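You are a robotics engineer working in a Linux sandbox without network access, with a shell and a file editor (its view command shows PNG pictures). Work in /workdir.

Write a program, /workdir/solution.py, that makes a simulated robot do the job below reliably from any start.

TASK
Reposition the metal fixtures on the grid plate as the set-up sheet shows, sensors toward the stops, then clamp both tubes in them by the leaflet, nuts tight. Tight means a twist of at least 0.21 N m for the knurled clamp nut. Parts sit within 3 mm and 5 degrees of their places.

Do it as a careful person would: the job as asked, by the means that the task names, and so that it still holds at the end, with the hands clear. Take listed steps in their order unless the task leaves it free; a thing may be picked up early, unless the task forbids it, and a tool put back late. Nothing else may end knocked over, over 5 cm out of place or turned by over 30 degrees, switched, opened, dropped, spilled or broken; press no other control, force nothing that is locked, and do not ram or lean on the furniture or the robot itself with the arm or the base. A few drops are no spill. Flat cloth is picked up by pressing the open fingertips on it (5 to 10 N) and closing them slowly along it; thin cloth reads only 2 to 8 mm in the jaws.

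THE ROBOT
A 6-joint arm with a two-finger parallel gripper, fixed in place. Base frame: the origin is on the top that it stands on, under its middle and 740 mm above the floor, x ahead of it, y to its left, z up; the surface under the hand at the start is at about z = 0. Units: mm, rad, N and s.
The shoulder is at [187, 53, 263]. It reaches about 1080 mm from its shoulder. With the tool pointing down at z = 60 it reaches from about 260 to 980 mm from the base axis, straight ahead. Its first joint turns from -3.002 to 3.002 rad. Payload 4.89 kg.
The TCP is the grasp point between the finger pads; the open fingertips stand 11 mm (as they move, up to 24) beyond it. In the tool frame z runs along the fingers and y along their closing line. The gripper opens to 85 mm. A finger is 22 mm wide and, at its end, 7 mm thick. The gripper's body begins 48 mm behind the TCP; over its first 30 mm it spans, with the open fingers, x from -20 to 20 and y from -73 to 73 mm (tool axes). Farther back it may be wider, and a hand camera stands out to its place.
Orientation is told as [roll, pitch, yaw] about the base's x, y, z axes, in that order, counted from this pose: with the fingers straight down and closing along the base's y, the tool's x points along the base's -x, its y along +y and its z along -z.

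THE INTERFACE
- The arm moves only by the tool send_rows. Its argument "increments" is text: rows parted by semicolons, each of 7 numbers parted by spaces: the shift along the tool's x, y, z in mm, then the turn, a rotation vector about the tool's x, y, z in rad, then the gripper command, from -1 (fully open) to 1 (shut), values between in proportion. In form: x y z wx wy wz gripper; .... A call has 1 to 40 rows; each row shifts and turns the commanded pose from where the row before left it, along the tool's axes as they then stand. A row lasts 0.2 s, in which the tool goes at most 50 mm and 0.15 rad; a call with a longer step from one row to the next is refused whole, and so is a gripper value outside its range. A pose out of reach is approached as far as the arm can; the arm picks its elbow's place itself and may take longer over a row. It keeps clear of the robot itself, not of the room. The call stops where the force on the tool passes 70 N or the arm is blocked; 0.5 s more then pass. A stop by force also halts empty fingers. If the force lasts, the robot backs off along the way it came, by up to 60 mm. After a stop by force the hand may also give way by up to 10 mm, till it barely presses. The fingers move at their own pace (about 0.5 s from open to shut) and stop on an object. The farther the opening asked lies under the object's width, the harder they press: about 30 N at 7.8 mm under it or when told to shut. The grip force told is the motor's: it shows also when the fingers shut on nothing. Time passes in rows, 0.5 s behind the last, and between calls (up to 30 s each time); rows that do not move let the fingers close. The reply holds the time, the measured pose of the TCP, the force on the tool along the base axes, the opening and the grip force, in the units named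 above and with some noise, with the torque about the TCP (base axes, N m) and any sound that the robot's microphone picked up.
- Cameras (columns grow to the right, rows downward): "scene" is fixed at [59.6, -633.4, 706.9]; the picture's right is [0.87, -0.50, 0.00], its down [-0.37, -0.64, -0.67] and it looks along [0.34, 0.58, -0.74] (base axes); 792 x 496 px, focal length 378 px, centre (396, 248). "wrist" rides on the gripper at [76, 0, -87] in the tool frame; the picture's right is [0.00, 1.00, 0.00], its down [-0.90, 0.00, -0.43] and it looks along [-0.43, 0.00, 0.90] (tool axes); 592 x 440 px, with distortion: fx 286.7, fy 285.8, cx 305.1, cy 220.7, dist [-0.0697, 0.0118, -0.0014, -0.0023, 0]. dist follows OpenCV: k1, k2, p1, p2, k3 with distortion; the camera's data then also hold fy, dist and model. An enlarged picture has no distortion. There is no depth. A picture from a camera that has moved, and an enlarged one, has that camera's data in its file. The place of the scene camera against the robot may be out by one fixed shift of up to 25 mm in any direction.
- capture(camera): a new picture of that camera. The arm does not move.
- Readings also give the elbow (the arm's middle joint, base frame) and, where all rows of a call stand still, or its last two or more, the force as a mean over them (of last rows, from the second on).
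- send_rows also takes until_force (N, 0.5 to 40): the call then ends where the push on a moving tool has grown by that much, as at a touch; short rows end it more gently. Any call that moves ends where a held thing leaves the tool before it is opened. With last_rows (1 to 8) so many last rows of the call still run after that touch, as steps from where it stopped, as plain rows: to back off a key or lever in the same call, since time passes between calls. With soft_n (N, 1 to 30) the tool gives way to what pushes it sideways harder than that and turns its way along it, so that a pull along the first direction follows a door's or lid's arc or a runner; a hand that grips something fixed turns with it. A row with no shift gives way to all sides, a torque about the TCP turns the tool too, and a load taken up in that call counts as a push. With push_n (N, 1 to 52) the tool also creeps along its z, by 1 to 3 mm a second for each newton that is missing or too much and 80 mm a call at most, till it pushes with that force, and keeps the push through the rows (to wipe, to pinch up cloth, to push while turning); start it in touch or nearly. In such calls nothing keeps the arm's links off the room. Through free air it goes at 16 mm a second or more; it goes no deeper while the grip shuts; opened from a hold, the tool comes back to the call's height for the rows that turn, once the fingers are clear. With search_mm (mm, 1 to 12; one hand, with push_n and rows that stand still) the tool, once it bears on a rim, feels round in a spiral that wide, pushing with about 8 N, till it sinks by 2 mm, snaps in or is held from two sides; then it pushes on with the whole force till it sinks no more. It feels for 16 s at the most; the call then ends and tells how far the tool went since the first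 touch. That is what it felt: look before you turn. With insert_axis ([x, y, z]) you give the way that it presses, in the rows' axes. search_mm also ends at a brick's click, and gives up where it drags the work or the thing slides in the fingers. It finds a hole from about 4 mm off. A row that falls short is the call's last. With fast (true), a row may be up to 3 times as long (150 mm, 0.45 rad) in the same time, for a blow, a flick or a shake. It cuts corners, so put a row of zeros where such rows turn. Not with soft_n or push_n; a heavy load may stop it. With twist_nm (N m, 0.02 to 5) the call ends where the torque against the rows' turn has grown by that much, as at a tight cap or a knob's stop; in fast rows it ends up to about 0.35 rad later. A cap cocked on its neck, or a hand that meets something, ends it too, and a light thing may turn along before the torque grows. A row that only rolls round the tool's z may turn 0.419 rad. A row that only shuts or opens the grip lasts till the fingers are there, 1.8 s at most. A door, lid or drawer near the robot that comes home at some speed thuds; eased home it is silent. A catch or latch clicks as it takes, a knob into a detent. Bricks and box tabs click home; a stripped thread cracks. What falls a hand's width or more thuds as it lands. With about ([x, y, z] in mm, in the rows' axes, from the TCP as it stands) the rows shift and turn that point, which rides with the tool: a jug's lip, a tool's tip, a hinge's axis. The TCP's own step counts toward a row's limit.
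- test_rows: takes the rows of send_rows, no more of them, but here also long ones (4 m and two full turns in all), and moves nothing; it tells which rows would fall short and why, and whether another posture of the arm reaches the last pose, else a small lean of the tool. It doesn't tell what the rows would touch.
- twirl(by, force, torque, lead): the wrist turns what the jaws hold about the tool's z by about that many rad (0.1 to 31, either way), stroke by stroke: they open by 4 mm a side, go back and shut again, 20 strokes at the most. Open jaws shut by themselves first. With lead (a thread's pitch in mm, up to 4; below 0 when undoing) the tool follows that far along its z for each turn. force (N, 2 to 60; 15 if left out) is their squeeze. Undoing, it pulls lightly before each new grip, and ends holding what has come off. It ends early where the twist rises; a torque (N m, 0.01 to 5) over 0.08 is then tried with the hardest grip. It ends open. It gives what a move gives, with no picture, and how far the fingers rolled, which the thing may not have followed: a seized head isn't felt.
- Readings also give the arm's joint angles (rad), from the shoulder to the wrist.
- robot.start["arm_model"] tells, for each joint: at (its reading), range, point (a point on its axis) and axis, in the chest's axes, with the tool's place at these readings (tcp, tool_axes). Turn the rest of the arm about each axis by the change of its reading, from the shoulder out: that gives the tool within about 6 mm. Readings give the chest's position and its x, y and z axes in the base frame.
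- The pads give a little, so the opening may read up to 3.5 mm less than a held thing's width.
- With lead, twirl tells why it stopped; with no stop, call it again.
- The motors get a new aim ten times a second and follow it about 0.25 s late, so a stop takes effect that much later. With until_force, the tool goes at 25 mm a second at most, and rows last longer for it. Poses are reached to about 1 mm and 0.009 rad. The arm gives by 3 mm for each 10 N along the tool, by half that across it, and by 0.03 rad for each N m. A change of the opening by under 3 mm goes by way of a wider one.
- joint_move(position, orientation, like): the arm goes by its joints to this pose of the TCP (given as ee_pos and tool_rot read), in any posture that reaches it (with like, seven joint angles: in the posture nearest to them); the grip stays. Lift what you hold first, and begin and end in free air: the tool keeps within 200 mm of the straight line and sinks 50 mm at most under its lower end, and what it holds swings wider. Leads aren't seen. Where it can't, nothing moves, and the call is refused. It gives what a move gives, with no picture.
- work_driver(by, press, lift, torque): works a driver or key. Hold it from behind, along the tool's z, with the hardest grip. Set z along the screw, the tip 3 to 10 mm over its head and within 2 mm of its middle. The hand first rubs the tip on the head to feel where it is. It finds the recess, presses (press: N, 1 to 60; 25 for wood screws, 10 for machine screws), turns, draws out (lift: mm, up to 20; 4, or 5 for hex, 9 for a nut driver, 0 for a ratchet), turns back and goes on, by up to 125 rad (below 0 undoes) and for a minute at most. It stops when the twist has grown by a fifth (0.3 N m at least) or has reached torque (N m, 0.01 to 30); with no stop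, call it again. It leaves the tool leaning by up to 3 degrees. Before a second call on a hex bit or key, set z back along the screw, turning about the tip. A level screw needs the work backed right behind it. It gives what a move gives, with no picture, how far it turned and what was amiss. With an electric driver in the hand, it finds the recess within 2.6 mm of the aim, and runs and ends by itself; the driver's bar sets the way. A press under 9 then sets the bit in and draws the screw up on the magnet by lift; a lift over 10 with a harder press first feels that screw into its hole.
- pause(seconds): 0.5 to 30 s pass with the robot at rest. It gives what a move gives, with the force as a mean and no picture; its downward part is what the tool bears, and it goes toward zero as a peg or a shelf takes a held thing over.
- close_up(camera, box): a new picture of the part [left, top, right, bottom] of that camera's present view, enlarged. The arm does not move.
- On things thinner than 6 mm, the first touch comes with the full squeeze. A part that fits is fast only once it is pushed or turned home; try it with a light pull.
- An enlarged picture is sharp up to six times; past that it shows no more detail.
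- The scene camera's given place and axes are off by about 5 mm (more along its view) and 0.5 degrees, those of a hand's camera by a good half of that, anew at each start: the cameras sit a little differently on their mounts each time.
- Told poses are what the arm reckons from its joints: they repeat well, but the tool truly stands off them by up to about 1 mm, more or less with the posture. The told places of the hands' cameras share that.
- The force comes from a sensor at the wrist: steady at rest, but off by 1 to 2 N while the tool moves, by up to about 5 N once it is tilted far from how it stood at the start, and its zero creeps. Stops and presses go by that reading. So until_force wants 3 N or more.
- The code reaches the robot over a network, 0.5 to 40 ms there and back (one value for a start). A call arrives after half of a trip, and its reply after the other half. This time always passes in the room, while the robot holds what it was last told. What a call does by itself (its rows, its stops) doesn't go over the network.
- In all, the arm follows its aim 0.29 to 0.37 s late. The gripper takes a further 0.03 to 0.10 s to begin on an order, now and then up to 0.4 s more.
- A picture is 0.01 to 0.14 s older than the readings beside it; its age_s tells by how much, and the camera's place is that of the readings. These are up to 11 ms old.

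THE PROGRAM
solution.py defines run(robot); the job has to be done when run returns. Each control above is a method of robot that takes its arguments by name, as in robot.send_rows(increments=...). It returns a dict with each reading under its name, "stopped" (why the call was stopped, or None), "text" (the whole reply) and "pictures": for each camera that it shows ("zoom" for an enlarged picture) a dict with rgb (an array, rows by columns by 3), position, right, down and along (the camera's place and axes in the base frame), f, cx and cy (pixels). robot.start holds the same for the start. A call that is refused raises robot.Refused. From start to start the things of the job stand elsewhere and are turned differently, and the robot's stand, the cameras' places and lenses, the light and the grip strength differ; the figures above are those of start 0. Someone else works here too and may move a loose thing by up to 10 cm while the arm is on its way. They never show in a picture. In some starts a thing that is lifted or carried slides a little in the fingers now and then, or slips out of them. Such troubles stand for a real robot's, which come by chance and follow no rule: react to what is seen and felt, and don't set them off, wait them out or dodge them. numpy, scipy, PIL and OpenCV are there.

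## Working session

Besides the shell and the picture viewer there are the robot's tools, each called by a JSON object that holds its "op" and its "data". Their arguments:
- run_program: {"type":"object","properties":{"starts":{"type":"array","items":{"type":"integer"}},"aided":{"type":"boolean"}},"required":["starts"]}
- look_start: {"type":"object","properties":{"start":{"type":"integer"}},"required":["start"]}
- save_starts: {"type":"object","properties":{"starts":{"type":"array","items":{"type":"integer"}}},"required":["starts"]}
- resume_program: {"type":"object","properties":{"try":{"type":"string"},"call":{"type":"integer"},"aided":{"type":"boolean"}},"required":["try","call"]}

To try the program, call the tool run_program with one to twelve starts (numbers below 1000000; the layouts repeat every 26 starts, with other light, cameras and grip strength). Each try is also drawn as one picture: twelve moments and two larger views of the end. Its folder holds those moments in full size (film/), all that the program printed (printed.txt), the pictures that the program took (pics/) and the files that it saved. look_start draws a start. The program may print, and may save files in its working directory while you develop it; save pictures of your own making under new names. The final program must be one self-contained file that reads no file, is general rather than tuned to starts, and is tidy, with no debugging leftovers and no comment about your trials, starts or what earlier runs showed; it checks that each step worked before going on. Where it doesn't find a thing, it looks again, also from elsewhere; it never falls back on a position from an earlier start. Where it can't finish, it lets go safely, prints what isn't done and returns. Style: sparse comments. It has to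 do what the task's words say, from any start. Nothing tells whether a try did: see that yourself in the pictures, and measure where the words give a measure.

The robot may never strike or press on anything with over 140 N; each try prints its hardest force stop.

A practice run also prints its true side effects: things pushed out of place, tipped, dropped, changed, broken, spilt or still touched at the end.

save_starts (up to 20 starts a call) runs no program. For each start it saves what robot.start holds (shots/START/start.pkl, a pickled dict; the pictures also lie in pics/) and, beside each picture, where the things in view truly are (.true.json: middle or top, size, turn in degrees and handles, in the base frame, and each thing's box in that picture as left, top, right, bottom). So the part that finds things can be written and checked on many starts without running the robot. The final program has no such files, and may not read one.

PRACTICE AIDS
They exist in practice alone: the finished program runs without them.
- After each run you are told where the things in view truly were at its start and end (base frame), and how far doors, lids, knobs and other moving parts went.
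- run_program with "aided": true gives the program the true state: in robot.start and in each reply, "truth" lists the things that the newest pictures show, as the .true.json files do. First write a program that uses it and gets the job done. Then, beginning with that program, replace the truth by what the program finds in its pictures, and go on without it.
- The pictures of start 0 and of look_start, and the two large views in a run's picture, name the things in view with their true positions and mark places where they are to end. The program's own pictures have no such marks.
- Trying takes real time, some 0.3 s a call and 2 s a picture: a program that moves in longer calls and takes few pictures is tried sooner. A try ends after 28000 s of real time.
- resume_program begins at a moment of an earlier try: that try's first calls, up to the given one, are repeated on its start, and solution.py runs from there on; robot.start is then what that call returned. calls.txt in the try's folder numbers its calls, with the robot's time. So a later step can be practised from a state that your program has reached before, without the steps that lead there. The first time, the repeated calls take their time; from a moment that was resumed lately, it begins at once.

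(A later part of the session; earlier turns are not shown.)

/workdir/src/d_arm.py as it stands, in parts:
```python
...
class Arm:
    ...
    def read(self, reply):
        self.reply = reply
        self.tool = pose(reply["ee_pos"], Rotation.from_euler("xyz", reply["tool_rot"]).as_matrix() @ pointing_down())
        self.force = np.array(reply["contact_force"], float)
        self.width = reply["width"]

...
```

```bash
cd /workdir && sed -i '/^        self.arm.read(reply)$/d' src/f_eyes.py && grep -n "arm.read" src/*.py; ./build && python3 -c "import ast;ast.parse(open('solution.py').read())" && cat src/a_base.py src/a_dev.py src/d_arm.py src/f_eyes.py
```

```text
src/i_job.py:227:        self.arm.read(self.robot.twirl(by=by, force=15, torque=torque, lead=float(np.sign(by) * LEAD)))
1800 solution.py
"""Sets up the tube fixture: vees, stops, sensors, tubes, straps, washers, nuts.

Lengths are in mm. Poses are 4x4 matrices in the robot's base frame unless named otherwise.
The plate frame has x along the letters, y along the row numbers and z = 0 on the bench.
"""
import contextlib
import functools
import itertools

import cv2
import numpy as np
from scipy import ndimage
from scipy.optimize import least_squares
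from scipy.spatial import ConvexHull, cKDTree
from scipy.spatial.transform import Rotation

PITCH = 40.0
PLATE_TOP = 18.0
PLATE_HALF = (225.0, 125.0)
HOLES = np.array([[(i - 5) * PITCH, (j - 2.5) * PITCH, PLATE_TOP] for i in range(11) for j in range(6)])
STUDS = np.array([[-PITCH, 0.0], [PITCH, 0.0]])
X, Y, Z = np.eye(3)


class Failed(Exception):
    """The job can't go on."""


class Mishap(Failed):
    """A step went wrong and may be tried again."""


# ---------------------------------------------------------------- geometry

def turn(vector):
    return cv2.Rodrigues(np.asarray(vector, float))[0]


def turn_of(matrix):
    return Rotation.from_matrix(matrix[:3, :3]).as_rotvec()


def pose(position=(0, 0, 0), axes=None):
    T = np.eye(4)
    T[:3, 3] = position
    if axes is not None:
        T[:3, :3] = axes
    return T


def inverse(T):
    return pose(-T[:3, :3].T @ T[:3, 3], T[:3, :3].T)


def apply(T, points):
    return np.asarray(points, float) @ T[:3, :3].T + T[:3, 3]


def shifted(T, by):
    return pose(T[:3, 3] + by, T[:3, :3])


def nudged(T, step):
    return pose(T[:3, 3] + step[:3], turn(step[3:]) @ T[:3, :3])


def norm(v):
    return np.linalg.norm(v, axis=-1)


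def unit(v):
    v = np.asarray(v, float)
    return v / np.maximum(norm(v), 1e-9)[..., None]


def wrap(angle):
    return (angle + np.pi) % (2 * np.pi) - np.pi


def circle(radius, count):
    a = np.arange(count) * 2 * np.pi / count
    return radius * np.c_[np.cos(a), np.sin(a), np.zeros(count)]


def pointing_down(yaw=0.0, lean=0.0):
    return turn(Z * yaw) @ np.diag([-1.0, 1.0, -1.0]) @ turn(Y * lean)


# ---------------------------------------------------------------- pictures

class View:
    def __init__(self, picture, mount_error=None):
        self.rgb = np.ascontiguousarray(picture["rgb"], dtype=np.uint8)
        self.size = np.array(self.rgb.shape[1::-1])
        u, _, vt = np.linalg.svd(np.array([picture[k] for k in ("right", "down", "along")], float).T)
        self.told = pose(picture["position"], u @ vt)
        self.f = np.array([picture["f"], picture.get("fy", picture["f"])], float)
        self.centre = np.array([picture["cx"], picture["cy"]], float) - 0.5
        self.dist = np.array(picture.get("dist", np.zeros(5)), float)
        self.correct(mount_error)

    def correct(self, mount_error):
        self.pose = self.told if mount_error is None else self.told @ mount_error
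        self.eye = self.pose[:3, 3]

    def project(self, points, camera=None):
        camera = self.pose if camera is None else camera
        q = (np.asarray(points, float) - camera[:3, 3]) @ camera[:3, :3]
        depth = np.maximum(q[..., 2], 1.0)
        x, y = q[..., 0] / depth, q[..., 1] / depth
        if self.dist.any():
            k1, k2, p1, p2, k3 = self.dist
            x, y = np.clip(x, -3, 3), np.clip(y, -3, 3)
            r2 = x * x + y * y
            k = 1 + r2 * (k1 + r2 * (k2 + r2 * k3))
            x, y = (x * k + 2 * p1 * x * y + p2 * (r2 + 2 * x * x),
                    y * k + p1 * (r2 + 2 * y * y) + 2 * p2 * x * y)
        return np.stack([x, y], -1) * self.f + self.centre

    def rays(self, pixels):
        K = np.array([[self.f[0], 0, self.centre[0]], [0, self.f[1], self.centre[1]], [0, 0, 1]])
        xy = cv2.undistortPoints(np.asarray(pixels, float).reshape(-1, 1, 2), K, self.dist)[:, 0]
        return unit(np.c_[xy, np.ones(len(xy))] @ self.pose[:3, :3].T)

    def on_level(self, pixels, z):
        if not len(pixels):
            return np.zeros((0, 3))
        rays = self.rays(pixels)
        return self.eye + rays * ((z - self.eye[2]) / np.minimum(rays[:, 2], -1e-3))[:, None]

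    def inside(self, pixels, margin=2):
        return np.all((pixels >= margin) & (pixels <= self.size - 1 - margin), axis=-1)

    def scale(self, point):
        """Pixels per mm at a point."""
        return self.f[0] / max((point - self.eye) @ self.pose[:3, 2], 20.0)


def sample(image, pixels):
    pixels = np.asarray(pixels, np.float32)
    flat = pixels.reshape(-1, 2)
    padded = np.resize(flat, (len(flat) // 512 + 1, 512, 2))
    values = cv2.remap(image, padded, None, cv2.INTER_LINEAR, borderMode=cv2.BORDER_REPLICATE)
    return values.reshape((-1,) + image.shape[2:])[:len(flat)].reshape(pixels.shape[:-1] + image.shape[2:])


import time  # DEV
np.set_printoptions(precision=2, suppress=True, linewidth=200)  # DEV
LOG = []  # DEV
def trace(*a):  # DEV
    if not LOG: LOG.extend([open("log.txt", "w"), time.time()])  # DEV
    print("%5.0f" % (time.time() - LOG[1]), *[round(float(v), 2) if isinstance(v, float) else v for v in a], file=LOG[0], flush=True)  # DEV
def extra(r):  # DEV
    return [l for l in r["text"].split("\n") if l.split(":")[0] not in ("ee_pos", "tool_rot", "contact_force", "width", "joint angles", "elbow", "chest position", "chest axes", "joints allow a turn about the tool's z of") and not l.startswith("stopped")]  # DEV
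VIEWS = []  # DEV
def keep(view):  # DEV
    import pickle  # DEV
    d = dict(view.__dict__); d["rgb"] = cv2.imencode(".jpg", d["rgb"], [1, 97, cv2.IMWRITE_JPEG_SAMPLING_FACTOR, 0x111111])[1]  # DEV
    pickle.dump(d, open("views.pkl", "ab")); trace("VIEW", len(VIEWS)); view.n = len(VIEWS); VIEWS.append(0)  # DEV
DEBUG = False  # DEV
def note(views, kind, before, after, others):  # DEV
    import pickle  # DEV
    pickle.dump(([v.n for v in views], kind, before, after, others), open("notes.pkl", "ab"))  # DEV
# ---------------------------------------------------------------- moving

def line(start, end, step=40.0, angle=0.13):
    way, swing = end[:3, 3] - start[:3, 3], turn_of(end @ inverse(start))
    count = max(1, int(np.ceil(max(norm(way) / step, norm(swing) / angle))))
    return [nudged(start, np.r_[way, swing] * (i + 1) / count) for i in range(count)]


class Arm:
    def __init__(self, robot):
        self.robot = robot
        self.reach = Kinematics(robot.start)
        self.grip = -1.0
        self.load = join()
        self.read(robot.start)
        self.lose_track()

    def read(self, reply):
        self.reply = reply
        self.tool = pose(reply["ee_pos"], Rotation.from_euler("xyz", reply["tool_rot"]).as_matrix() @ pointing_down())
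        self.force = np.array(reply["contact_force"], float)
        self.width = reply["width"]

    def boxes(self, T, width=85.0):
        hand = placed(T, join(finger_boxes(width), PALM))
        solved = self.reach.solve(T)
        if solved is None:
            return hand
        _, elbow, first, second, third = solved[1]
        return join(hand, bar(0.5 * (elbow + first), first, 36), bar(first, second, 44), bar(second, third, 44))

    def gap(self, T, obstacles, cap=30.0):
        width = 85.0 if self.grip == -1 else self.width
        return clearance(join(self.boxes(T, width), placed(T, self.load)), obstacles, cap)

    def lose_track(self):
        self.aim, self.doubt = self.tool, np.full(6, 4.0)

    def trim(self):
        """Draws the estimate of the commanded pose toward a reading in free air; readings scatter about it."""
        gain = self.doubt / (self.doubt + 1)
        self.aim = nudged(self.aim, gain * np.r_[(self.tool - self.aim)[:3, 3], turn_of(self.tool @ inverse(self.aim))])
        self.doubt = gain + 0.01

    def follow(self, poses, rest=0, **options):
        """Goes through the poses, a row each. False if it was stopped or fell short."""
        poses = list(poses) or [self.aim]
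        poses += poses[-1:] * rest
        for first in range(0, len(poses), 40):
            rows, start = [], self.aim
            for T in poses[first:first + 40]:
                step = inverse(self.aim) @ T
                rows.append(" ".join(f"{v:.6f}" for v in (*step[:3, 3], *turn_of(step), self.grip)))
                self.aim = T
            self.read(self.robot.send_rows(increments="; ".join(rows), **options))
            trace("rows", len(rows), options, self.tool[:3, 3], (self.tool - self.aim)[:3, 3], self.force, self.width, self.reply["stopped"], extra(self.reply))  # DEV
            stopped = self.reply["stopped"] or "out of reach" in self.reply["text"]
            if stopped and "until_force" in options:
                way = unit((self.aim - start)[:3, 3])
                self.aim = shifted(self.aim, way * (way @ (self.tool - self.aim)[:3, 3]))
                self.doubt[:3] += way ** 2
            if "push_n" in options or norm((self.tool - self.aim)[:3, 3]) > 4 or (stopped and not options):
                self.lose_track()
            if stopped:
                return False
        return True

    def why_stopped(self):
        return "it slipped out" if "left the tool" in self.reply["text"] else "a move was stopped"

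    def feel(self, shift, force, step=3.0):
        """A guarded move. False if it met something."""
        return self.follow(line(self.aim, shifted(self.aim, shift), step), until_force=force)

    def glide(self, T):
        if not self.follow(line(self.aim, T, 20.0)):
            raise Mishap(self.why_stopped())
        self.trim()

    def set_width(self, width):
        self.grip = float(np.clip(1 - width / 42.5, -1, 1))
        self.follow([], rest=1)

    def route(self, start, end, obstacles, margin=14.0):
        """The lowest path that rises, swings about the base and sinks clear of the obstacles."""
        a, b = self.reach.coordinates(start), self.reach.coordinates(end)
        if a is None or b is None:
            return None
        ends = [min(margin, self.gap(T, obstacles)) - 1.5 for T in (start, end)]
        spare = next((s for s in (-0.5, -1, -2, -4, -8) if self.reach.joints(start, s + 0.2) is not None), -16)
        for rise, least_swing in itertools.product((0, 20, 40, 60, 80, 100, 130, 160, 200, 250, 310), (-np.pi, -1.8)):
            up, over = a.copy(), b.copy()
            for corner in (up, over):
                corner[0], corner[2] = max(corner[0], least_swing), max(corner[2], min(a[2], b[2]) + rise)
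            path = []
            for leg, least, slack in (((up, over), margin, -0.5), ((a, up), ends[0], spare), ((over, b), ends[1], -0.5)):
                poses = self.reach.sweep(*leg)
                if not all(self.reach.joints(T, slack) is not None and self.gap(T, obstacles, margin + 1) > least
                           for T in poses):
                    break
                path.append(poses[1::2] + poses[-1:])
            else:
                return path[1] + path[0] + path[2]
        return None

    def travel(self, T, obstacles):
        path = self.route(self.aim, T, obstacles)
        if path is None:
            via = self.reach.pose_at((-1.0, 480, 300, 0, np.pi / 2, 0))
            legs = self.route(self.aim, via, obstacles), self.route(via, T, obstacles)
            if None in legs:
                raise Mishap("there is no clear path")
            path = legs[0] + legs[1]
        if not self.follow(path, rest=2):
            raise Mishap(self.why_stopped())
        self.trim()


# ---------------------------------------------------------------- the hand camera

FREE_SIGHT = unit([0.0, -0.31, 1.0])
UNSEEN = box(3000, 3000, (0, 262))
UNSEEN_PARTS = box(3000, 3000, (0, 100))


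class Eyes:
    def __init__(self, robot, arm):
        self.robot, self.arm = robot, arm
        self.lens = View(robot.start["pictures"]["wrist"])
        self.mount = inverse(arm.tool) @ self.lens.told
        self.mount_error = pose()
        self.grey = None

    def camera(self, tool):
        return tool @ self.mount @ self.mount_error

    def take(self, target=None, radius=None):
        """The whole picture, or an enlarged one of a ball about the target."""
        if radius is None:
            reply, name = self.robot.capture(camera="wrist"), "wrist"
        else:
            ball = target + radius * np.vstack([np.eye(3), -np.eye(3)]) @ self.camera(self.arm.tool)[:3, :3].T
            pixels = self.lens.project(ball, self.camera(self.arm.tool))
            half = self.lens.size / 2 * np.clip((np.ptp(pixels, axis=0) / self.lens.size).max(), 1 / 6, 0.98)
            middle = np.clip((pixels.min(0) + pixels.max(0)) / 2, half, self.lens.size - half)
            window = [round(float(v), 1) for v in (*(middle - half), *(middle + half))]
            reply, name = self.robot.close_up(camera="wrist", box=window), "zoom"
        # The camera's told place has an offset of its own, so it is reckoned from the tool's.
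        view = View(dict(reply["pictures"][name], position=apply(self.arm.tool, self.mount[:3, 3])), self.mount_error)
        view.truth = reply.get("truth")  # DEV
        view.grey = self.grey
        view.tool = self.arm.tool  # DEV
        view.hand = placed(self.arm.tool, join(finger_boxes(self.arm.width - 4), PALM[1:2]))
        keep(view)  # DEV
        return view

    def stations(self, target, distance, toward, obstacles, roll=None, apart=(), screens=None):
        """Tool poses that show the target beside the fingers, the best first."""
        reach = self.arm.reach
        now = reach.solve(self.arm.tool)[0]
        sight = self.mount[:3, :3] @ FREE_SIGHT
        directions = [unit(toward), Z] + [unit(Z + side) for t in (0.25, 0.55, 0.95) for side in circle(t, 12)]
        found = []
        for direction in directions:
            eye = target + direction * distance
            cost = 4 * norm(direction - unit(toward))
            cost += sum(12 * max(0.0, 0.6 - norm(direction - unit(other - target))) for other in apart)
            if screens is not None:
                cost += 10 * hidden(screens[0], eye, screens[1]).mean()
            for yaw in np.arange(12) * np.pi / 6:
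                axes = pointing_down(yaw)
                pivot = np.cross(axes @ sight, -direction)
                axes = turn(unit(pivot) * np.arcsin(norm(pivot))) @ axes
                T = pose(eye - axes @ self.mount[:3, 3], axes)
                q = reach.joints(T)
                if q is not None:
                    twist = 0.35 * abs(q[5] - now[5]) if roll is None else 2 * abs(q[5] - roll)
                    found.append((cost + twist + 1.5 * norm(axes[:, 2] + Z), T))
        found.sort(key=lambda item: item[0])
        return (T for _, T in found if self.arm.gap(T, obstacles) > 18)
```

```bash
cd /workdir && cat src/i_job.py src/h_look.py
```

```text
# ---------------------------------------------------------------- the job

LEAD = 2.0
TIGHT = 0.35
THREAD_START = 7.3
HELD = (0.7, 0.6, 0.5, 0.004, 0.008, 0.008)
SLID = (0.7, 0.6, 1.5, 0.004, 0.02, 0.008)
SWUNG = (2.0, 0.6, 4.0, 0.004, 0.2, 0.008)


class Job:
    def __init__(self, robot):
        self.robot = robot
        self.arm = Arm(robot)
        self.scout = Scout(robot, self.arm)
        self.eyes = self.scout.eyes
        self.carried = self.held = None
        self.done = {}

    @property
    def bench(self):
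        return self.scout.bench

    def left_to_do(self):
        return [(kind, i) for kind in LAYOUT for i in range(COUNT[kind]) if (kind, i) not in self.done]

    def run(self):
        self.scout.survey()
        for _ in range(2 * sum(COUNT.values())):
            if not self.left_to_do():
                return
            kind, i = self.left_to_do()[0]
            self.done[kind, i], troubled = self.install(kind, self.bench.plate @ LAYOUT[kind][i])
            if troubled:
                self.recheck()
        raise Failed("parts keep leaving their places")

    def recheck(self):
        """After a mishap: strikes off the tubes that have been knocked out of place while they lay open."""
        for i, place in enumerate(LAYOUT["tube"]):
            tube = self.done.get(("tube", i))
            if tube and ("strap", 0) not in self.done:
                try:
                    self.scout.inspect(tube, [])
                    if distance("tube", tube.pose, self.bench.plate @ place) < 2.5:
                        continue
                except Mishap:
                    self.bench.things.remove(tube)
                del self.done["tube", i]

    def install(self, kind, goal):
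        """Brings a part of a kind to a goal. Gives the part, and whether anything went wrong on the way."""
        thing, troubled = None, False
        for _ in range(14):
            if len(self.bench.of_kind(kind)) < COUNT[kind]:
                self.scout.find_again(kind, thing)
            spare = [t for t in self.bench.of_kind(kind) if t not in self.done.values()]
            if not spare:
                raise Failed(f"a {kind} is not found")
            near = thing.middle if thing else goal[:3, 3]
            thing = min(spare, key=lambda t: norm(t.middle - near))
            trace("=====", kind, apply(inverse(self.bench.plate), goal[:3, 3]), "from", apply(inverse(self.bench.plate), thing.middle), "t", self.arm.reply.get("t"))  # DEV
            try:
                if distance(kind, thing.pose, goal) > 2.5:
                    planner, move = self.approach(thing, goal)
                    self.pick(thing, planner, move)
                    self.put(thing, planner, move)
                if distance(kind, thing.pose, goal) <= 2.5:
                    return thing, troubled
            except Mishap as mishap:
                print(f"{kind}: {mishap}")
                trace("MISHAP", mishap)  # DEV
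                troubled = True
                self.free_hand()
                self.bench.things.remove(thing)
        raise Failed(f"a {kind} could not be put in its place")

    def hold(self, thing, held):
        self.carried, self.held = thing, held
        self.arm.load = join() if held is None else placed(held, thing.shape.boxes)

    def free_hand(self):
        """Sets down what the hand still holds and lifts the hand clear."""
        arm, thing = self.arm, self.carried
        if self.held is not None:
            arm.follow([], rest=2)
            if arm.width > 5:
                arm.feel(Z * 45, 25, 5.0)
                rest = thing.shape.resting(pose(axes=(arm.tool @ self.held)[:3, :3]))
                planner = Planner(arm, self.bench, thing)
                tools = np.array([shifted(T, Z * 25) @ inverse(self.held) for T in planner.stopovers(rest)])
                with contextlib.suppress(Mishap):
                    arm.travel(tools[planner.best_tool(tools, arm.width)[1] or 0], planner.obstacles)
                arm.feel(-Z * arm.aim[2, 3], 6, 4.0)
            thing.pose = arm.tool @ self.held
            self.hold(thing, None)
        if arm.grip == 1:
            arm.set_width(arm.width + 8)
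        arm.follow(line(arm.aim, shifted(arm.aim, Z * np.clip(170 - arm.aim[2, 3], 0, 85))))
        arm.set_width(85)

    def hover(self, thing, T):
        """The pose over T in which the open hand is clear of everything."""
        obstacles = self.bench.boxes()
        poses = [shifted(T, Z * (max(HOVER, 0.94 * thing.shape.radius) + extra)) for extra in (0, 15, 30, 50, 70)]
        poses = poses[:1] + [above for above in poses[1:] if self.arm.reach.joints(above) is not None]
        return max(poses, key=lambda above: clearance(self.arm.boxes(above), obstacles, 15.0))

    def approach(self, thing, goal):
        """Brings the open hand over a thing and measures it there."""
        inspected = False
        for _ in range(7):
            planner, planned = Planner(self.arm, self.bench, thing), thing.pose
            move = planner.next_move(planned, goal)
            if move is None:
                if inspected:
                    self.drag(thing, *planner.dragging(goal))
                self.scout.inspect(thing, [])
                inspected = True
                continue
            grip = planned @ move.pick
            trace("plan w", move.grasp.width, "cost", move.grasp.cost, "tilts", np.degrees(tilt(grip)), np.degrees(tilt(move.end @ move.grasp.tool)), move.final, thing.steady)  # DEV
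            self.arm.travel(self.hover(thing, grip), self.bench.boxes())
            views = [self.eyes.take(thing.middle, thing.shape.radius + 15)]
            self.scout.measure(thing, views, LEVELLED if thing.steady or inspected else RESTING)
            if not (thing.steady or inspected):
                self.scout.inspect(thing, views)
                inspected = True
            elif distance(thing.kind, planned, thing.pose) < 4.0:
                return planner, move
        raise Mishap("it doesn't keep still")

    def drag(self, thing, T, shift):
        arm = self.arm
        arm.travel(self.hover(thing, T), self.bench.boxes())
        arm.set_width(0)
        arm.glide(shifted(T, Z * 5))
        arm.feel(-Z * 20, 5)
        arm.follow([arm.aim] * 4 + line(arm.aim, shifted(arm.aim, shift), 2.0), push_n=7)
        thing.pose = shifted(thing.pose, shift)
        arm.glide(self.hover(thing, arm.aim))
        arm.set_width(85)

    @staticmethod
    def opening(planner, T, width):
        roomy = (width + extra for extra in (18, 13, 9) if planner.room(shifted(T, Z * 5), width, width + extra) > 3)
        return next(roomy, width + 6)

    def pick(self, thing, planner, move):
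        arm, width = self.arm, move.grasp.width
        grip = thing.pose @ move.pick
        arm.set_width(self.opening(planner, grip, width))
        top = apply(thing.pose, thing.shape.corners)[:, 2].max()
        drop = top + 12 - apply(grip, [(x, 0, fingertip(width)) for x in (-11, 11)])[:, 2].min()
        arm.glide(shifted(grip, Z * drop))
        if not arm.feel(grip[:3, 3] - arm.aim[:3, 3], 8, 4.0) and arm.tool[2, 3] > grip[2, 3] + 2:
            raise Mishap("the fingers met something")
        arm.set_width(0)
        if not width - 5 < arm.width < width + 2:
            raise Mishap("the grip missed")
        off = inverse(arm.tool) @ grip
        trace("gripped", arm.width, off[:3, 3], np.degrees(turn_of(off)))  # DEV
        if not arm.feel(Z * 20, 30, 5.0):
            raise Mishap("it didn't come along")
        self.hold(thing, pose(off[:3, 3] * (1, 0, 1), turn(turn_of(off) * Y)) @ inverse(move.grasp.tool))

    def sight(self, thing):
        """Measures the held thing in the fingers. Gives the shift of the plate's holes in the same picture."""
        kind = thing.kind
        middle = apply(self.arm.tool @ self.held, thing.shape.middle)
        views = [self.eyes.take(middle - Z * 10, 70 if kind in FIXTURES else None)]
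        tool, others = self.arm.tool, self.bench.boxes(thing)
        T, pads, side = tool @ self.held, apply(tool, Z * 12), unit(tool[:3, 1] * (1, 1, 0))
        frame = pose(axes=np.c_[np.cross(side, Z), side, Z])

        def fit(sunk, swung, loose, bonus):
            start = pose(pads - Z * sunk, turn(side * swung)) @ shifted(T, -pads)
            seen = refine(views, kind, start, others, (4.0, 2.5, 1.5, 1.0)[loose != SWUNG:], loose, frame)
            return agreement(views, kind, seen, others) + bonus, seen

        fits = [fit(0, 0, HELD, 0.1)] + [fit(sunk, 0, SLID, 0) for sunk in range(2, 7 if kind == "washer" else 15, 2)]
        if max(score for score, _ in fits) < 0.6 and kind not in ("washer", "nut"):
            fits += [fit(sunk, swung, SWUNG, -0.1) for sunk in (0, 6) for swung in (-0.3, -0.15, 0, 0.15, 0.3)]
        score, seen = max(fits, key=lambda item: item[0])
        shift = plate_shift(views[0], self.bench.plate)
        trace("in hand", views[0].n, np.array([f[0] for f in fits]), (apply(seen, thing.shape.middle) - apply(T, thing.shape.middle)) @ frame[:3, :3], np.degrees(turn_of(seen @ inverse(T))) @ frame[:3, :3], "plate", shift @ frame[:3, :3])  # DEV
        note(views, kind, T, seen, others)  # DEV
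        if score < 0.45:
            raise Mishap("it has shifted in the fingers")
        self.hold(thing, inverse(tool) @ seen)
        return shift

    def line_up(self, thing, target, height):
        """Goes over the target so that the thing's lowest part, not the TCP, is in line."""
        arm = self.arm
        if norm(turn_of(target @ inverse(arm.aim))) > 0.012:
            arm.glide(shifted(target, Z * (height + 4)))
        foot = apply(self.held, -Z * PIN * (thing.kind in FIXTURES))
        arm.glide(pose(apply(target, foot) - arm.tool[:3, :3] @ foot + Z * height, arm.aim[:3, :3]))

    def lower(self, thing, target, entry):
        """Feels a thing down to its seat. False if it sticks on the way."""
        arm = self.arm
        if thing.kind == "tube" and entry:
            self.line_up(thing, shifted(target, self.bench.plate[:3, 0]), entry + 5)
            if not arm.feel(-Z * (entry - 1), 8):
                return False
            entry = 0.0
        self.line_up(thing, target, entry + 5)

        def left():
            return arm.tool[2, 3] - target[2, 3] - (THREAD_START if thing.kind == "nut" and entry else 0)

        arm.feel(-Z * (left() + 8), 6 if thing.kind == "nut" or not entry else 10)
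        trace("short", (arm.tool - target)[:3, 3], arm.force)  # DEV
        if arm.width < 5:
            raise Mishap("it slipped out")
        if entry and left() > 2.5:
            arm.follow([], rest=1, push_n=12, search_mm=4, insert_axis=[float(v) for v in -arm.aim[2, :3]])
            trace("searched", (arm.tool - target)[:3, 3], arm.force)  # DEV
            sunk = left() < 5
            arm.follow([shifted(arm.aim, Z * 1.5)])
            return sunk
        return left() < 5

    def twirl(self, by, torque):
        self.arm.read(self.robot.twirl(by=by, force=15, torque=torque, lead=float(np.sign(by) * LEAD)))
        self.arm.lose_track()
        trace("twirl", self.arm.tool[:3, 3], self.arm.reply["stopped"], extra(self.arm.reply))  # DEV
        if "nothing" in (self.arm.reply["stopped"] or ""):
            raise Mishap("it has come off the stud")
        return "torque asked for" in (self.arm.reply["stopped"] or "") and abs(self.arm.reply["fingers rolled"]) < 0.15

    def screw_down(self, seat):
        """Runs a nut down its stud until the asked torque no longer turns it."""
        arm = self.arm
        end = seat[:3, 3] + Z * (4.5 + fingertip(32))
        upright = turn(np.cross(arm.aim[:3, 2], -Z)) @ arm.aim[:3, :3]
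        arm.set_width(42)
        arm.glide(pose(end + Z * THREAD_START, upright))
        for _ in range(12):
            if self.twirl(31, TIGHT):
                if arm.tool[2, 3] < end[2] + 4:
                    return
                self.twirl(-7, 2 * TIGHT)
            if arm.tool[2, 3] < end[2] - 6:
                break
        raise Failed("a nut doesn't get tight")

    def put(self, thing, planner, move):
        """Carries the held thing to the end of a move, lets go and measures it there."""
        arm = self.arm
        entry = ENTRY[thing.kind] if move.final or thing.shape.lowest(move.end) > 1 else 0.0
        arm.travel(shifted(move.end, Z * (entry + 20)) @ inverse(self.held), planner.obstacles)
        for _ in range(3):
            seat = shifted(move.end, self.sight(thing))
            target = seat @ inverse(self.held)
            swung = norm(turn_of(target @ inverse(arm.aim)))
            if swung > 0.05 and planner.best_tool(target[None], move.grasp.width)[1] is None:
                raise Mishap("it has turned in the fingers")
            if self.lower(thing, target, entry) or not entry:
                break
            arm.glide(shifted(arm.aim, Z * (target[2, 3] + entry + 14 - arm.aim[2, 3])))
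        else:
            raise Mishap("it doesn't go in")
        thing.pose = move.end
        self.hold(thing, None)
        if thing.kind == "nut" and move.final:
            self.screw_down(seat)
        arm.set_width(self.opening(planner, arm.tool, move.grasp.width))
        arm.glide(self.hover(thing, arm.aim))
        arm.set_width(85)
        view = self.eyes.take(thing.middle, max(thing.shape.radius + 15, 80))
        view.correct(inverse(view.told) @ shifted(view.pose, -plate_shift(view, self.bench.plate)))
        self.scout.measure(thing, [view], LEVELLED)
        thing.steady = distance(thing.kind, thing.pose, move.end) <= 2.5
        trace("placed", thing.steady, distance(thing.kind, thing.pose, move.end))  # DEV

    def stand_clear(self):
        self.free_hand()
        if self.bench:
            self.scout.look(self.bench.plate[:3, 3], 420, unseen=join())


def run(robot):
    job = Job(robot)
    try:
        job.run()
    except (Failed, robot.Refused) as failure:
        print(f"Stopped: {failure}. Not done:", ", ".join(f"{kind} {i + 1}" for kind, i in job.left_to_do()))
    job.stand_clear()
# ---------------------------------------------------------------- looking round

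SURVEY = [(-370, 50), (-190, 70), (0, 70), (200, 70), (400, 70), (400, -170), (200, -170), (0, -170), (-200, -170)]
WIDER_SURVEY = [(-400, -60), (-300, 120), (-100, 140), (100, 140), (300, 140), (480, 0), (480, -260), (300, -300),
                (300, -60), (100, -60), (100, -300), (-100, -300), (-100, -60)]
SEARCH_ORDER = ("stop", "sensor", "nut", "vee", "strap", "tube", "washer")


class Scout:
    """Takes the hand camera about and keeps the bench's record up to date."""

    def __init__(self, robot, arm):
        self.robot, self.arm = robot, arm
        self.eyes = Eyes(robot, arm)
        self.bench = None

    def look(self, target, distance, radius=None, toward=Z, unseen=UNSEEN, **wishes):
        """A list with the view of a target, or an empty one if no station can be reached."""
        obstacles = join(unseen, self.bench.boxes() if self.bench else ROBOT_FOOT)
        for T in itertools.islice(self.eyes.stations(target, distance, toward, obstacles, **wishes), 6):
            try:
                self.arm.travel(T, obstacles)
                return [self.eyes.take(target, radius)]
            except Mishap:
                continue
        return []

    def find_plate(self):
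        views = [View(p) for p in self.robot.start["pictures"].values()]
        fits = [fit_grid(v.on_level(dots, PLATE_TOP)) for v in views for dots in [dark_dots(v)]]
        for angle in (-0.6, 0.0, -1.2, 0.6, 1.2):
            if max(count for _, count, _ in fits) < 12:
                fits += [fit_grid(v.on_level(dark_dots(v), PLATE_TOP)) for v in self.look(turn(Z * angle) @ X * 560, 480)]
        plate = max(fits, key=lambda fit: fit[1] + 3 * fit[2])[0]
        views = []
        for _ in range(3):
            if plate is None:
                break
            for roll, x, y in ((-2.2, -130, 50), (-0.7, 130, 50), (0.8, 130, -50), (2.3, -130, -50)):
                views += self.look(apply(plate, (x, y, PLATE_TOP)), 420, roll=roll)
            plate, _, lead = fit_grid(np.vstack([HOLES[:0]] + [v.on_level(dark_dots(v), PLATE_TOP) for v in views]))
            if lead >= 2:
                self.eyes.mount_error, plate = calibrate(views, plate)
                self.bench = Bench(facing_front(plate, views))
                self.eyes.grey = plate_colour(views, plate)
                trace("plate", self.bench.plate[:3, 3], np.degrees(turn_of(self.bench.plate)), self.eyes.mount_error[:3, 3], self.eyes.grey)  # DEV
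                for view in views:
                    view.grey = self.eyes.grey
                return views
        raise Failed("the grid plate is not found")

    def sweep(self, spots):
        return [view for x, y in spots for view in self.look(apply(self.bench.plate, (x, y, 10)), 470, 196)]

    def survey(self):
        views = self.find_plate() + self.sweep(SURVEY)
        bench = self.bench
        bench.things += find_cards(views, bench.plate)
        self.take_stock(views, ("rack",) + SEARCH_ORDER)
        if any(len(bench.of_kind(kind)) < COUNT[kind] for kind in COUNT):
            self.take_stock(self.sweep(WIDER_SURVEY) + views, SEARCH_ORDER)

    def take_stock(self, views, kinds, middle=None, half=680, hints=()):
        """Adds the things that are missing from the record and that the views show."""
        bench = self.bench
        middle = bench.plate[:3, 3] if middle is None else middle
        for kind in kinds:
            missing = COUNT.get(kind, 1) - len(bench.of_kind(kind))
            if missing:
                for score, thing in bench.search(views, kind, middle, half, missing, hints):
                    trace("found", kind, score, apply(inverse(bench.plate), thing.middle), thing.pose[2, :3])  # DEV
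                    if score > LIKELY:
                        thing.steady = settle_down(thing)
                        bench.things.append(thing)

    def find_again(self, kind, lost=None):
        """Searches for a missing thing, first about where it was last."""
        views = []
        if lost:
            near = lost.middle * (1, 1, 0) + Z * 20
            for _ in range(3):
                views += self.look(near, 380, 160, unseen=UNSEEN_PARTS, apart=[v.eye for v in views])
            self.take_stock(views, [kind], near, 170, [lost.pose])
        for spots in (SURVEY, WIDER_SURVEY):
            if len(self.bench.of_kind(kind)) < COUNT[kind]:
                views += self.sweep(spots)
                self.take_stock(views, [kind])

    def measure(self, thing, views, loose):
        others = self.bench.boxes(thing)
        T = refine(views, thing.kind, thing.pose, others, loose=loose)
        score = agreement(views, thing.kind, T, others)
        trace("measure", thing.kind, [v.n for v in views], score, apply(T, thing.shape.middle) - thing.middle, np.degrees(turn_of(T @ inverse(thing.pose))))  # DEV
        note(views, thing.kind, thing.pose, T, others)  # DEV
        if score < LIKELY:
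            raise Mishap("it is not seen where it should be")
        thing.pose = T

    def inspect(self, thing, views):
        """Measures a thing from two sides."""
        screens = apply(thing.pose, thing.shape.points[::8]) + Z * 3, self.bench.boxes(thing)
        for _ in range(2 - len(views)):
            views = views + self.look(thing.middle, 190 + 1.2 * thing.shape.radius, thing.shape.radius + 15,
                                      unseen=join(), apart=[v.eye for v in views], screens=screens)
        self.measure(thing, views, RESTING)
        thing.steady = settle_down(thing)
```

{"op": "run_program", "data": {"starts": [17], "aided": true}}

```text
start 17: the program ran to its end; ended at 991 s after 367 calls; force stops 0; side effects: none; picture: runs/014_start17/film.png
truly, at the start (base frame, mm): vee fixture middle [421.0, -32.0, 30.0], turned -135.0 degrees; vee fixture middle [675.0, -286.0, 30.0], turned -135.0 degrees; vee fixture middle [477.0, 25.0, 30.0], turned -135.0 degrees; vee fixture middle [732.0, -230.0, 30.0], turned -135.0 degrees; end stop middle [506.0, 53.0, 43.0], turned -135.0 degrees; end stop middle [760.0, -202.0, 43.0], turned -135.0 degrees; sensor post middle [405.0, 77.0, 17.0], turned -77.0 degrees; sensor post middle [769.0, -348.0, 38.0], turned 81.0 degrees; cut tube middle [313.0, 133.0, 31.0], turned 45.0 degrees; cut tube middle [353.0, 101.0, 31.0], turned 45.0 degrees; clamp strap middle [758.0, -140.0, 10.0], turned -133.0 degrees; thick washer middle [723.0, -451.0, 4.0], turned 30.0 degrees; clamp strap middle [883.0, -437.0, 10.0], turned 128.0 degrees; thick washer middle [551.0, -443.0, 4.0], turned 118.0 degrees; knurled clamp nut middle [599.0, -493.0, 10.0], turned 138.0 degrees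; knurled clamp nut middle [749.0, -564.0, 10.0], turned -72.0 degrees
truly, at the end (base frame, mm): vee fixture middle [477.0, -117.0, 30.0], turned -45.0 degrees; vee fixture middle [590.0, -230.0, 30.0], turned -45.0 degrees; vee fixture middle [534.0, -60.0, 30.0], turned 135.0 degrees; vee fixture middle [647.0, -173.0, 30.0], turned 135.0 degrees; end stop middle [506.0, -32.0, 43.0], turned -45.0 degrees; end stop middle [449.0, -89.0, 43.0], turned -45.0 degrees; sensor post middle [615.0, -255.0, 43.0], turned -45.0 degrees; sensor post middle [671.0, -198.0, 43.0], turned -45.0 degrees; cut tube middle [528.0, -167.0, 55.0], turned -45.0 degrees; cut tube middle [584.0, -110.0, 55.0], turned -45.0 degrees; clamp strap middle [533.0, -117.0, 70.0], turned -45.0 degrees; thick washer middle [590.0, -173.0, 84.0], turned 44.0 degrees; clamp strap middle [590.0, -174.0, 70.0], turned -45.0 degrees; thick washer middle [534.0, -117.0, 84.0], turned 147.0 degrees; knurled clamp nut middle [534.0, -117.0, 98.0], turned 76.0 degrees; knurled clamp nut middle [590.0, -173.0, 98.0], turned -153.0 degrees
strap: the grip missed
strap: the grip missed
```

```bash
cd /workdir && cat src/g_plan.py src/e_world.py
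```

```text
# ---------------------------------------------------------------- choosing grasps

# closing axis, width, point between the pads, how far the fingertips may pass it, drawback
GRIPS = {
    "vee": [(X, 20, (0, 0, 16), (10, 6, 0), 0.0), (Y, 52, (0, 0, 18), (12, 8, 4, 0), 0.3)],
    "stop": [(X, 20, (0, 0, 44), (12, 8, 4, 0), 0.0), (Y, 34, (0, 0, 44), (12, 8, 4, 0), 0.15),
             (Y, 34, (0, 0, 31), (8, 4, 0), 0.0), (Y, 34, (0, 0, 56), (8, 4), 0.6)],
    "sensor": [(Y, 28, (0, 0, 44), (12, 8, 4, 0), 0.15), (Y, 28, (0, 0, 31), (8, 4, 0), 0.1),
               (X, 20, (0, 0, 54), (5, 0), 0.9), (X, 20, (0, 0, 60), (10, 5), 0.9), (X, 20, (0, 0, 15), (10, 4), 0.7)],
    "tube": [(Y, 25, (x, 0, 0), (10, 5), abs(x) / 50) for x in (0, -15, 15, -40, 40)],
    "strap": [(axis, width, (0, y, 6), (11, 4, 0, -2.5), abs(y) / 40)
              for axis, width in ((X, 22), (Z, 12)) for y in (0, 15, 30, 45)],
    "washer": [(Y, 24, (0, 0, 0), (2.8, 1.4), 0.0)],
    "nut": [(Y, 32, (0, 0, 13.5), (9, 4), 0.0)],
}
STEEPEST = {"tube": 0.4, "strap": 0.4, "washer": 0.1, "nut": 0.03}
HOVER = 65.0


class Grasp:
    def __init__(self, tool, width, cost):
        self.tool, self.width, self.cost = tool, width, cost


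@functools.lru_cache(None)
def grasps(kind):
    """Poses of the tool in a part's frame."""
    found = []
    for axis, width, point, depths, drawback in GRIPS[kind]:
        hand = join(finger_boxes(width + 5), PALM)
        sides, offsets = ((1,), (0, -8, 8)) if kind in ("washer", "nut") else ((1, -1), (0,))
        for angle, side, depth, offset in itertools.product(np.arange(48) * np.pi / 24, sides, depths, offsets):
            along = turn(axis * angle) @ (X if axis[2] else -Z)
            axes = np.c_[np.cross(axis * side, along), axis * side, along]
            T = pose(point + axes @ (offset, 0, depth - fingertip(width)), axes)
            if clearance(placed(T, hand), SHAPES[kind].boxes, 3.0) > 1.5:
                found.append(Grasp(T, width, drawback + 0.03 * (12 - depth) + 0.08 * abs(offset)))
    return found


@functools.lru_cache(None)
def variants(kind):
    """The turns that leave a part looking the same."""
    spins = [pose(axes=turn(ROUND[kind] * k * np.pi / 12)) for k in range(24)] if kind in ROUND else [pose()]
    return np.array([spin @ s for spin in spins for s in SHAPES[kind].symmetry])


def tilt(tools):
    return np.arccos(np.clip(-tools[..., 2, 2], -1, 1))


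class Move:
    """pick: the tool's pose in the part's frame as the fingers close; end: where the part is put."""

    def __init__(self, grasp, pick, end):
        self.grasp, self.pick, self.end = grasp, pick, end
        self.final = False


class Planner:
    """Plans the next move of one thing, with the others as obstacles."""

    def __init__(self, arm, bench, thing):
        self.arm, self.bench, self.thing = arm, bench, thing
        self.obstacles = bench.boxes(thing)

    def room(self, T, width, opening):
        fingers = clearance(placed(T, join(finger_boxes(opening), finger_boxes(width)[::3])), self.obstacles, 6.0)
        return fingers if fingers < 0 else min(fingers, clearance(self.arm.boxes(T)[6:], self.obstacles, 11.0) - 5)

    def best_tool(self, tools, width, bound=np.inf, steepest=1.1):
        """The cost and index of the best tool pose that is in reach and has room."""
        rated = []
        costs = tilt(tools) * (0.6 + tilt(tools)) + 3 * np.abs(tools[:, 2, 1])
        lowest = tools[:, 2, 3] + fingertip(width) * tools[:, 2, 2] - np.abs(tools[:, 2, :2]) @ (11, width / 2)
        for i in np.flatnonzero((tilt(tools) < steepest) & (np.abs(tools[:, 2, 1]) < 0.5) & (costs < bound) & (lowest > 0.7)):
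            q = self.arm.reach.joints(tools[i])
            if q is not None and self.arm.reach.joints(shifted(tools[i], Z * (HOVER + 30))) is not None:
                strain = 0.02 * abs(q[5]) + 0.3 * ramp(abs(q[5]), 2.7, 3.0) + 0.4 * ramp(q[2], 0.45, 0.2)
                rated.append((costs[i] + strain, i))
        best = bound, None
        for cost, i in sorted(rated):
            if cost >= best[0]:
                break
            aside = self.room(shifted(tools[i], Z * 5), width, width + 6)
            if aside > 0.7 and self.room(tools[i], width, width + 6) > 0.7:
                best = min(best, (cost + 0.7 * ramp(aside, 5, 0.7), i), key=lambda item: item[0])
        return best

    def picks(self, skews):
        """Each grasp with the poses of the tool that lead to it. In a skewed grip the part tips to meet the pads."""
        pads = pose(Z * 18)
        skews = np.array([pads @ pose(axes=turn(X * skew)) @ inverse(pads) for skew in skews])
        turns = variants(self.thing.kind)[:, None]
        return [(grasp, (turns @ grasp.tool @ skews).reshape(-1, 4, 4)) for grasp in grasps(self.thing.kind)]

    def transfer(self, start, ends, skews=(0.0,), steepest=1.1):
        """The best single move from a pose to one of the ends, if there is any."""
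        ends = np.concatenate([end @ variants(self.thing.kind) for end in ends])
        options = []
        for grasp, picks in self.picks(skews):
            first, last = tilt(start @ picks).min(), tilt(ends @ grasp.tool).min()
            if first < 1.1 and last < steepest:
                options.append((grasp.cost + last * (0.6 + last), first * (0.6 + first), grasp, picks))
        bound, move = np.inf, None
        for later, sooner, grasp, picks in sorted(options, key=lambda item: item[0] + item[1]):
            if later + sooner >= bound - 0.1:
                break
            pick_cost, i = self.best_tool(start @ picks, grasp.width, bound - later)
            if i is not None:
                put_cost, j = self.best_tool(ends @ grasp.tool, grasp.width, bound - grasp.cost - pick_cost, steepest)
                if j is not None:
                    bound, move = grasp.cost + pick_cost + put_cost, Move(grasp, picks[i], ends[j])
        return move

    def free_spots(self):
        """Points on the bench with room about them and in easy reach, the best first."""
        def rating(spot):
            away = (spot - self.arm.reach.root)[:2]
            free = clearance(placed(pose(spot), box(1, 1, (1, 2))), self.obstacles[1:], self.thing.shape.radius + 60)
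            return free - 0.25 * max(abs(norm(away) - 600) - 80, 0) - 100 * max(-1.2 - np.arctan2(away[1], away[0]), 0)
        spots = [(x, y, 0) for x in range(-180, 451, 45) for y in range(-250, 31, 40)]
        return sorted(apply(self.bench.plate, spots), key=rating, reverse=True)

    def stopovers(self, rest):
        """Free places to set the thing down for a new grip; an upright fixture goes into spare holes."""
        plate, shape = self.bench.plate, self.thing.shape
        if rest is shape.rests[0] and self.thing.kind in FIXTURES:
            others = join(placed(plate, STUD_BOXES), *[t.boxes for t in self.bench.things if t is not self.thing])
            places = [plate @ pose((x, -100, PLATE_TOP), turn(Z * np.pi / 2)) for x in (-180, -20, 20, 180)]
            places += [plate @ pose((x, y, PLATE_TOP)) for x in (-200, 200) for y in (-80, 0)]
            places.sort(key=lambda T: -round(clearance(placed(T, shape.boxes), others, 90.0)))
            return [T @ pose(axes=turn(Z * yaw)) for T in places[:4] for yaw in (0, np.pi)]
        rest = shifted(rest, -apply(rest, shape.middle) * (1, 1, 0))
        first, *spots = self.free_spots()
        yaws = 1 if abs(rest[2, :3] @ ROUND.get(self.thing.kind, 0 * Z)) > 0.99 else 8
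        places = [pose(spot, turn(Z * yaw * np.pi / 4)) @ rest for yaw in range(yaws)
                  for spot in (first, next(s for s in spots if norm(s - first) > 130))]
        return [T for T in places if clearance(placed(T, shape.boxes), self.obstacles[1:]) > 20] or places[::2]

    def next_move(self, start, goal):
        """A move to the goal or, failing that, to a stopover from which it is easier."""
        kind, rests = self.thing.kind, self.thing.shape.rests
        upright = self.stopovers(rests[0])
        ups = (start @ variants(kind))[:, 2, :3]
        for skews in ((0.0,), (-0.12, 0.12, -0.24, 0.24)):
            if all(self.best_tool(start @ picks, grasp.width)[1] is None for grasp, picks in self.picks(skews)):
                continue
            move = self.transfer(start, [goal], skews, STEEPEST.get(kind, 1.1))
            if move:
                move.final = True
                return move
            move = self.transfer(start, upright, skews)
            for rest in sorted(rests[1:], key=lambda T: -(ups @ T[2, :3]).max()):
                if move is None:
                    useful = [T for T in self.stopovers(rest) if self.transfer(T, upright)]
                    move = self.transfer(start, useful, skews) if useful else None
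            if move:
                return move
        return None

    def dragging(self, goal):
        """For a hemmed-in thing: a pose of the shut fingers over its top, and a shift that frees it or may."""
        thing, beside = self.thing, self.obstacles[1:]
        top = np.r_[thing.middle[:2], apply(thing.pose, thing.shape.corners)[:, 2].max() + fingertip(0) + 3]
        tools = np.array([pose(top, pointing_down(yaw, lean)) for lean in (0, 0.25, -0.25)
                          for yaw in turn_of(self.bench.plate)[2] + np.arange(12) * np.pi / 6])

        def gap(shift):
            return clearance(placed(pose(shift + Z * 6), thing.body), beside)

        ways = []
        for shift in np.vstack([circle(r, 16) for r in (12, 24, 48, 80)]) @ self.bench.plate[:3, :3].T:
            free = [T for T in tools if all(self.room(shifted(T, shift * k / 3), 0, 0) > 1 for k in (3, 2, 1))]
            index = self.best_tool(np.array(free), 0)[1] if free else None
            if index is not None:
                squeeze = min(gap(0 * Z), 1) - 2 - min(gap(shift * k / 8) for k in range(1, 9))
                ways.append((0.1 * norm(shift) - gap(shift) + 30 * (squeeze > 0) + 3 * max(squeeze, 0), free[index], shift))
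        if not ways:
            raise Mishap("there is no room to grip it")
        ways.sort(key=lambda way: way[0])
        return next((way for way in ways[:12] if self.next_move(shifted(thing.pose, way[2]), goal)), ways[0])[1:]


# ---------------------------------------------------------------- what is known about the bench

SURE, LIKELY = 0.8, 0.5
PERCHES = [30.0, 43.0, 54.0, 68.0, 80.0]


@functools.lru_cache(None)
def leaning(kind):
    """Poses of a thing that leans on something."""
    shape = SHAPES[kind]
    step = min(12 / shape.radius, 0.4)
    return [shape.resting(pose(axes=turn(axis * k * step)) @ rest) for rest in shape.rests
            for axis in ((Y,) if kind == "tube" else (X, -X, Y, -Y)) for k in (1, 2, 3, 4) if k * step < 0.85]


def distinct(found, count):
    """The best of the (agreement, thing) pairs that don't overlap."""
    best = []
    for score, thing in sorted(found, key=lambda item: -item[0]):
        if len(best) < count and all(clearance(thing.boxes, other.boxes) > -3 for _, other in best):
            best.append((score, thing))
    return best


def settle_down(thing):
    """Lays a thing exactly on the surface that it seems to rest on. False if it leans on something."""
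    shape, T = thing.shape, thing.pose
    if thing.kind in ROUND and abs(T[2, :3] @ ROUND[thing.kind]) < 0.995:
        axis = ROUND[thing.kind]
        T = thing.pose = T @ pose(axes=turn(axis * np.arctan2(-T[2, 1], T[2, :3] @ np.cross(axis, Y))))
    up = max((rest[2, :3] @ s[:3, :3] for rest in shape.rests for s in variants(thing.kind)), key=lambda u: u @ T[2, :3])
    lean = np.cross(T[:3, :3] @ up, Z)
    axes = turn(lean) @ T[:3, :3]
    T = pose(thing.middle - axes @ shape.middle, axes)
    levels = [0.0, PLATE_TOP] + [PLATE_TOP - PIN] * bool(thing.kind in FIXTURES and up[2] > 0.99)
    level = min(levels, key=lambda z: abs(z - shape.lowest(T)))
    if norm(lean) * shape.radius > 3.0 or abs(level - shape.lowest(T)) > 3.0:
        return False
    thing.pose = shape.resting(T, level)
    return True


class Bench:
    def __init__(self, plate):
        self.plate = plate
        self.things = []

    def boxes(self, *without, studs=True):
        fixed = join(PLATE_BOX, TAB_BOXES, STUD_BOXES if studs else join())
        return join(BENCH, ROBOT_FOOT, placed(self.plate, fixed), *[t.boxes for t in self.things if t not in without])

    def of_kind(self, *kinds):
        return [t for t in self.things if t.kind in kinds]

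    def levels(self, kind, spot, window):
        x, y, _ = np.abs(apply(inverse(self.plate), spot))
        if kind not in COUNT:
            return [0.0]
        levels = [0.0] if x > PLATE_HALF[0] - window or y > PLATE_HALF[1] - window else []
        if kind == "tube" or (x < PLATE_HALF[0] + window and y < PLATE_HALF[1] + window):
            levels.append(PLATE_TOP)
        return levels

    def chances(self, kind, grid):
        """How much the colour of a kind counts at each point of a grid."""
        def under(*boxes):
            return hidden(grid.reshape(-1, 3) * (1, 1, 0), Z * 1e6, join(*boxes)).reshape(grid.shape[:2])

        weight = 1.0 * under(placed(self.plate, WORK_AREA))
        weight[under(ROBOT_FOOT[:1], *[t.boxes for t in self.of_kind("card")])] = 0
        if kind in ("tube", "washer", "rack"):
            steel = under(placed(self.plate, PLATE_BOX), *[t.boxes for t in self.of_kind("rack") if kind != "tube"])
            weight[ndimage.binary_dilation(steel | (weight == 0), iterations=2)] *= 0.2
        return weight

    def candidate(self, views, kind, T):
        """A guessed pose fitted to the views, as (agreement, thing)."""
        others = self.boxes()
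        solid = self.boxes(*(self.of_kind("rack", "vee") if kind == "tube" else ()), studs=kind not in THREADED)
        thing = Thing(kind, T)
        views = showing(views, thing.middle, 4)
        twins = join(*[t.boxes for t in self.of_kind(kind)])
        if clearance(thing.body, solid) < -10 or all(
                hidden(thing.middle + 150 * unit(thing.middle - v.eye)[None], v.eye, twins)[0] for v in views):
            return 0.0, thing
        thing.pose = refine(views, kind, T, others, loose=RESTING if kind in COUNT else LEVELLED)
        if clearance(thing.body, solid) < -7:
            return 0.0, thing
        if kind == "tube" and agreement(views, kind, thing.pose, others) > 0.7:
            thing.pose = slide_to_ends(views, thing.pose, others)
        return agreement(views, kind, thing.pose, others), thing

    def search(self, views, kind, middle, half, count, hints=()):
        """The likeliest things of a kind in a square about the middle, as (agreement, thing)."""
        window = 50.0
        grid = level_grid(np.r_[middle[:2], 30.0 if kind in FIXTURES else 12.0], half, 4.0)
        spots = list(colour_spots(views, kind, grid, self.chances(kind, grid), window))
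        found, tried = [self.candidate(views, kind, T) for T in hints], []

        def sure():
            return [thing for score, thing in distinct(found, count) if score > SURE]

        def try_out(spot, rests, levels, number):
            for _, T in guesses(showing(views, spot, 3), kind, spot, rests, levels, window, number):
                if all(distance(kind, T, other) > 4 for other in tried):
                    tried.append(T)
                    found.append(self.candidate(views, kind, T))
                    if DEBUG and found[-1][0] > 0.6: print(kind, len(rests), round(found[-1][0], 2), found[-1][1].middle, found[-1][1].pose[2, :3])  # DEV

        for spot in spots:
            if len(sure()) < count:
                try_out(spot, SHAPES[kind].rests, self.levels(kind, spot, window), 6)
        unexplained = [s for s in spots if all(norm(s - t.middle) > t.shape.radius for t in sure() + self.of_kind(kind))]
        for spot in unexplained[:3]:
            if len(sure()) < count and kind in COUNT:
                try_out(spot, leaning(kind), [0.0, PLATE_TOP], 10)
                try_out(spot, SHAPES[kind].rests, PERCHES, 6)
        return distinct(found, count)
```

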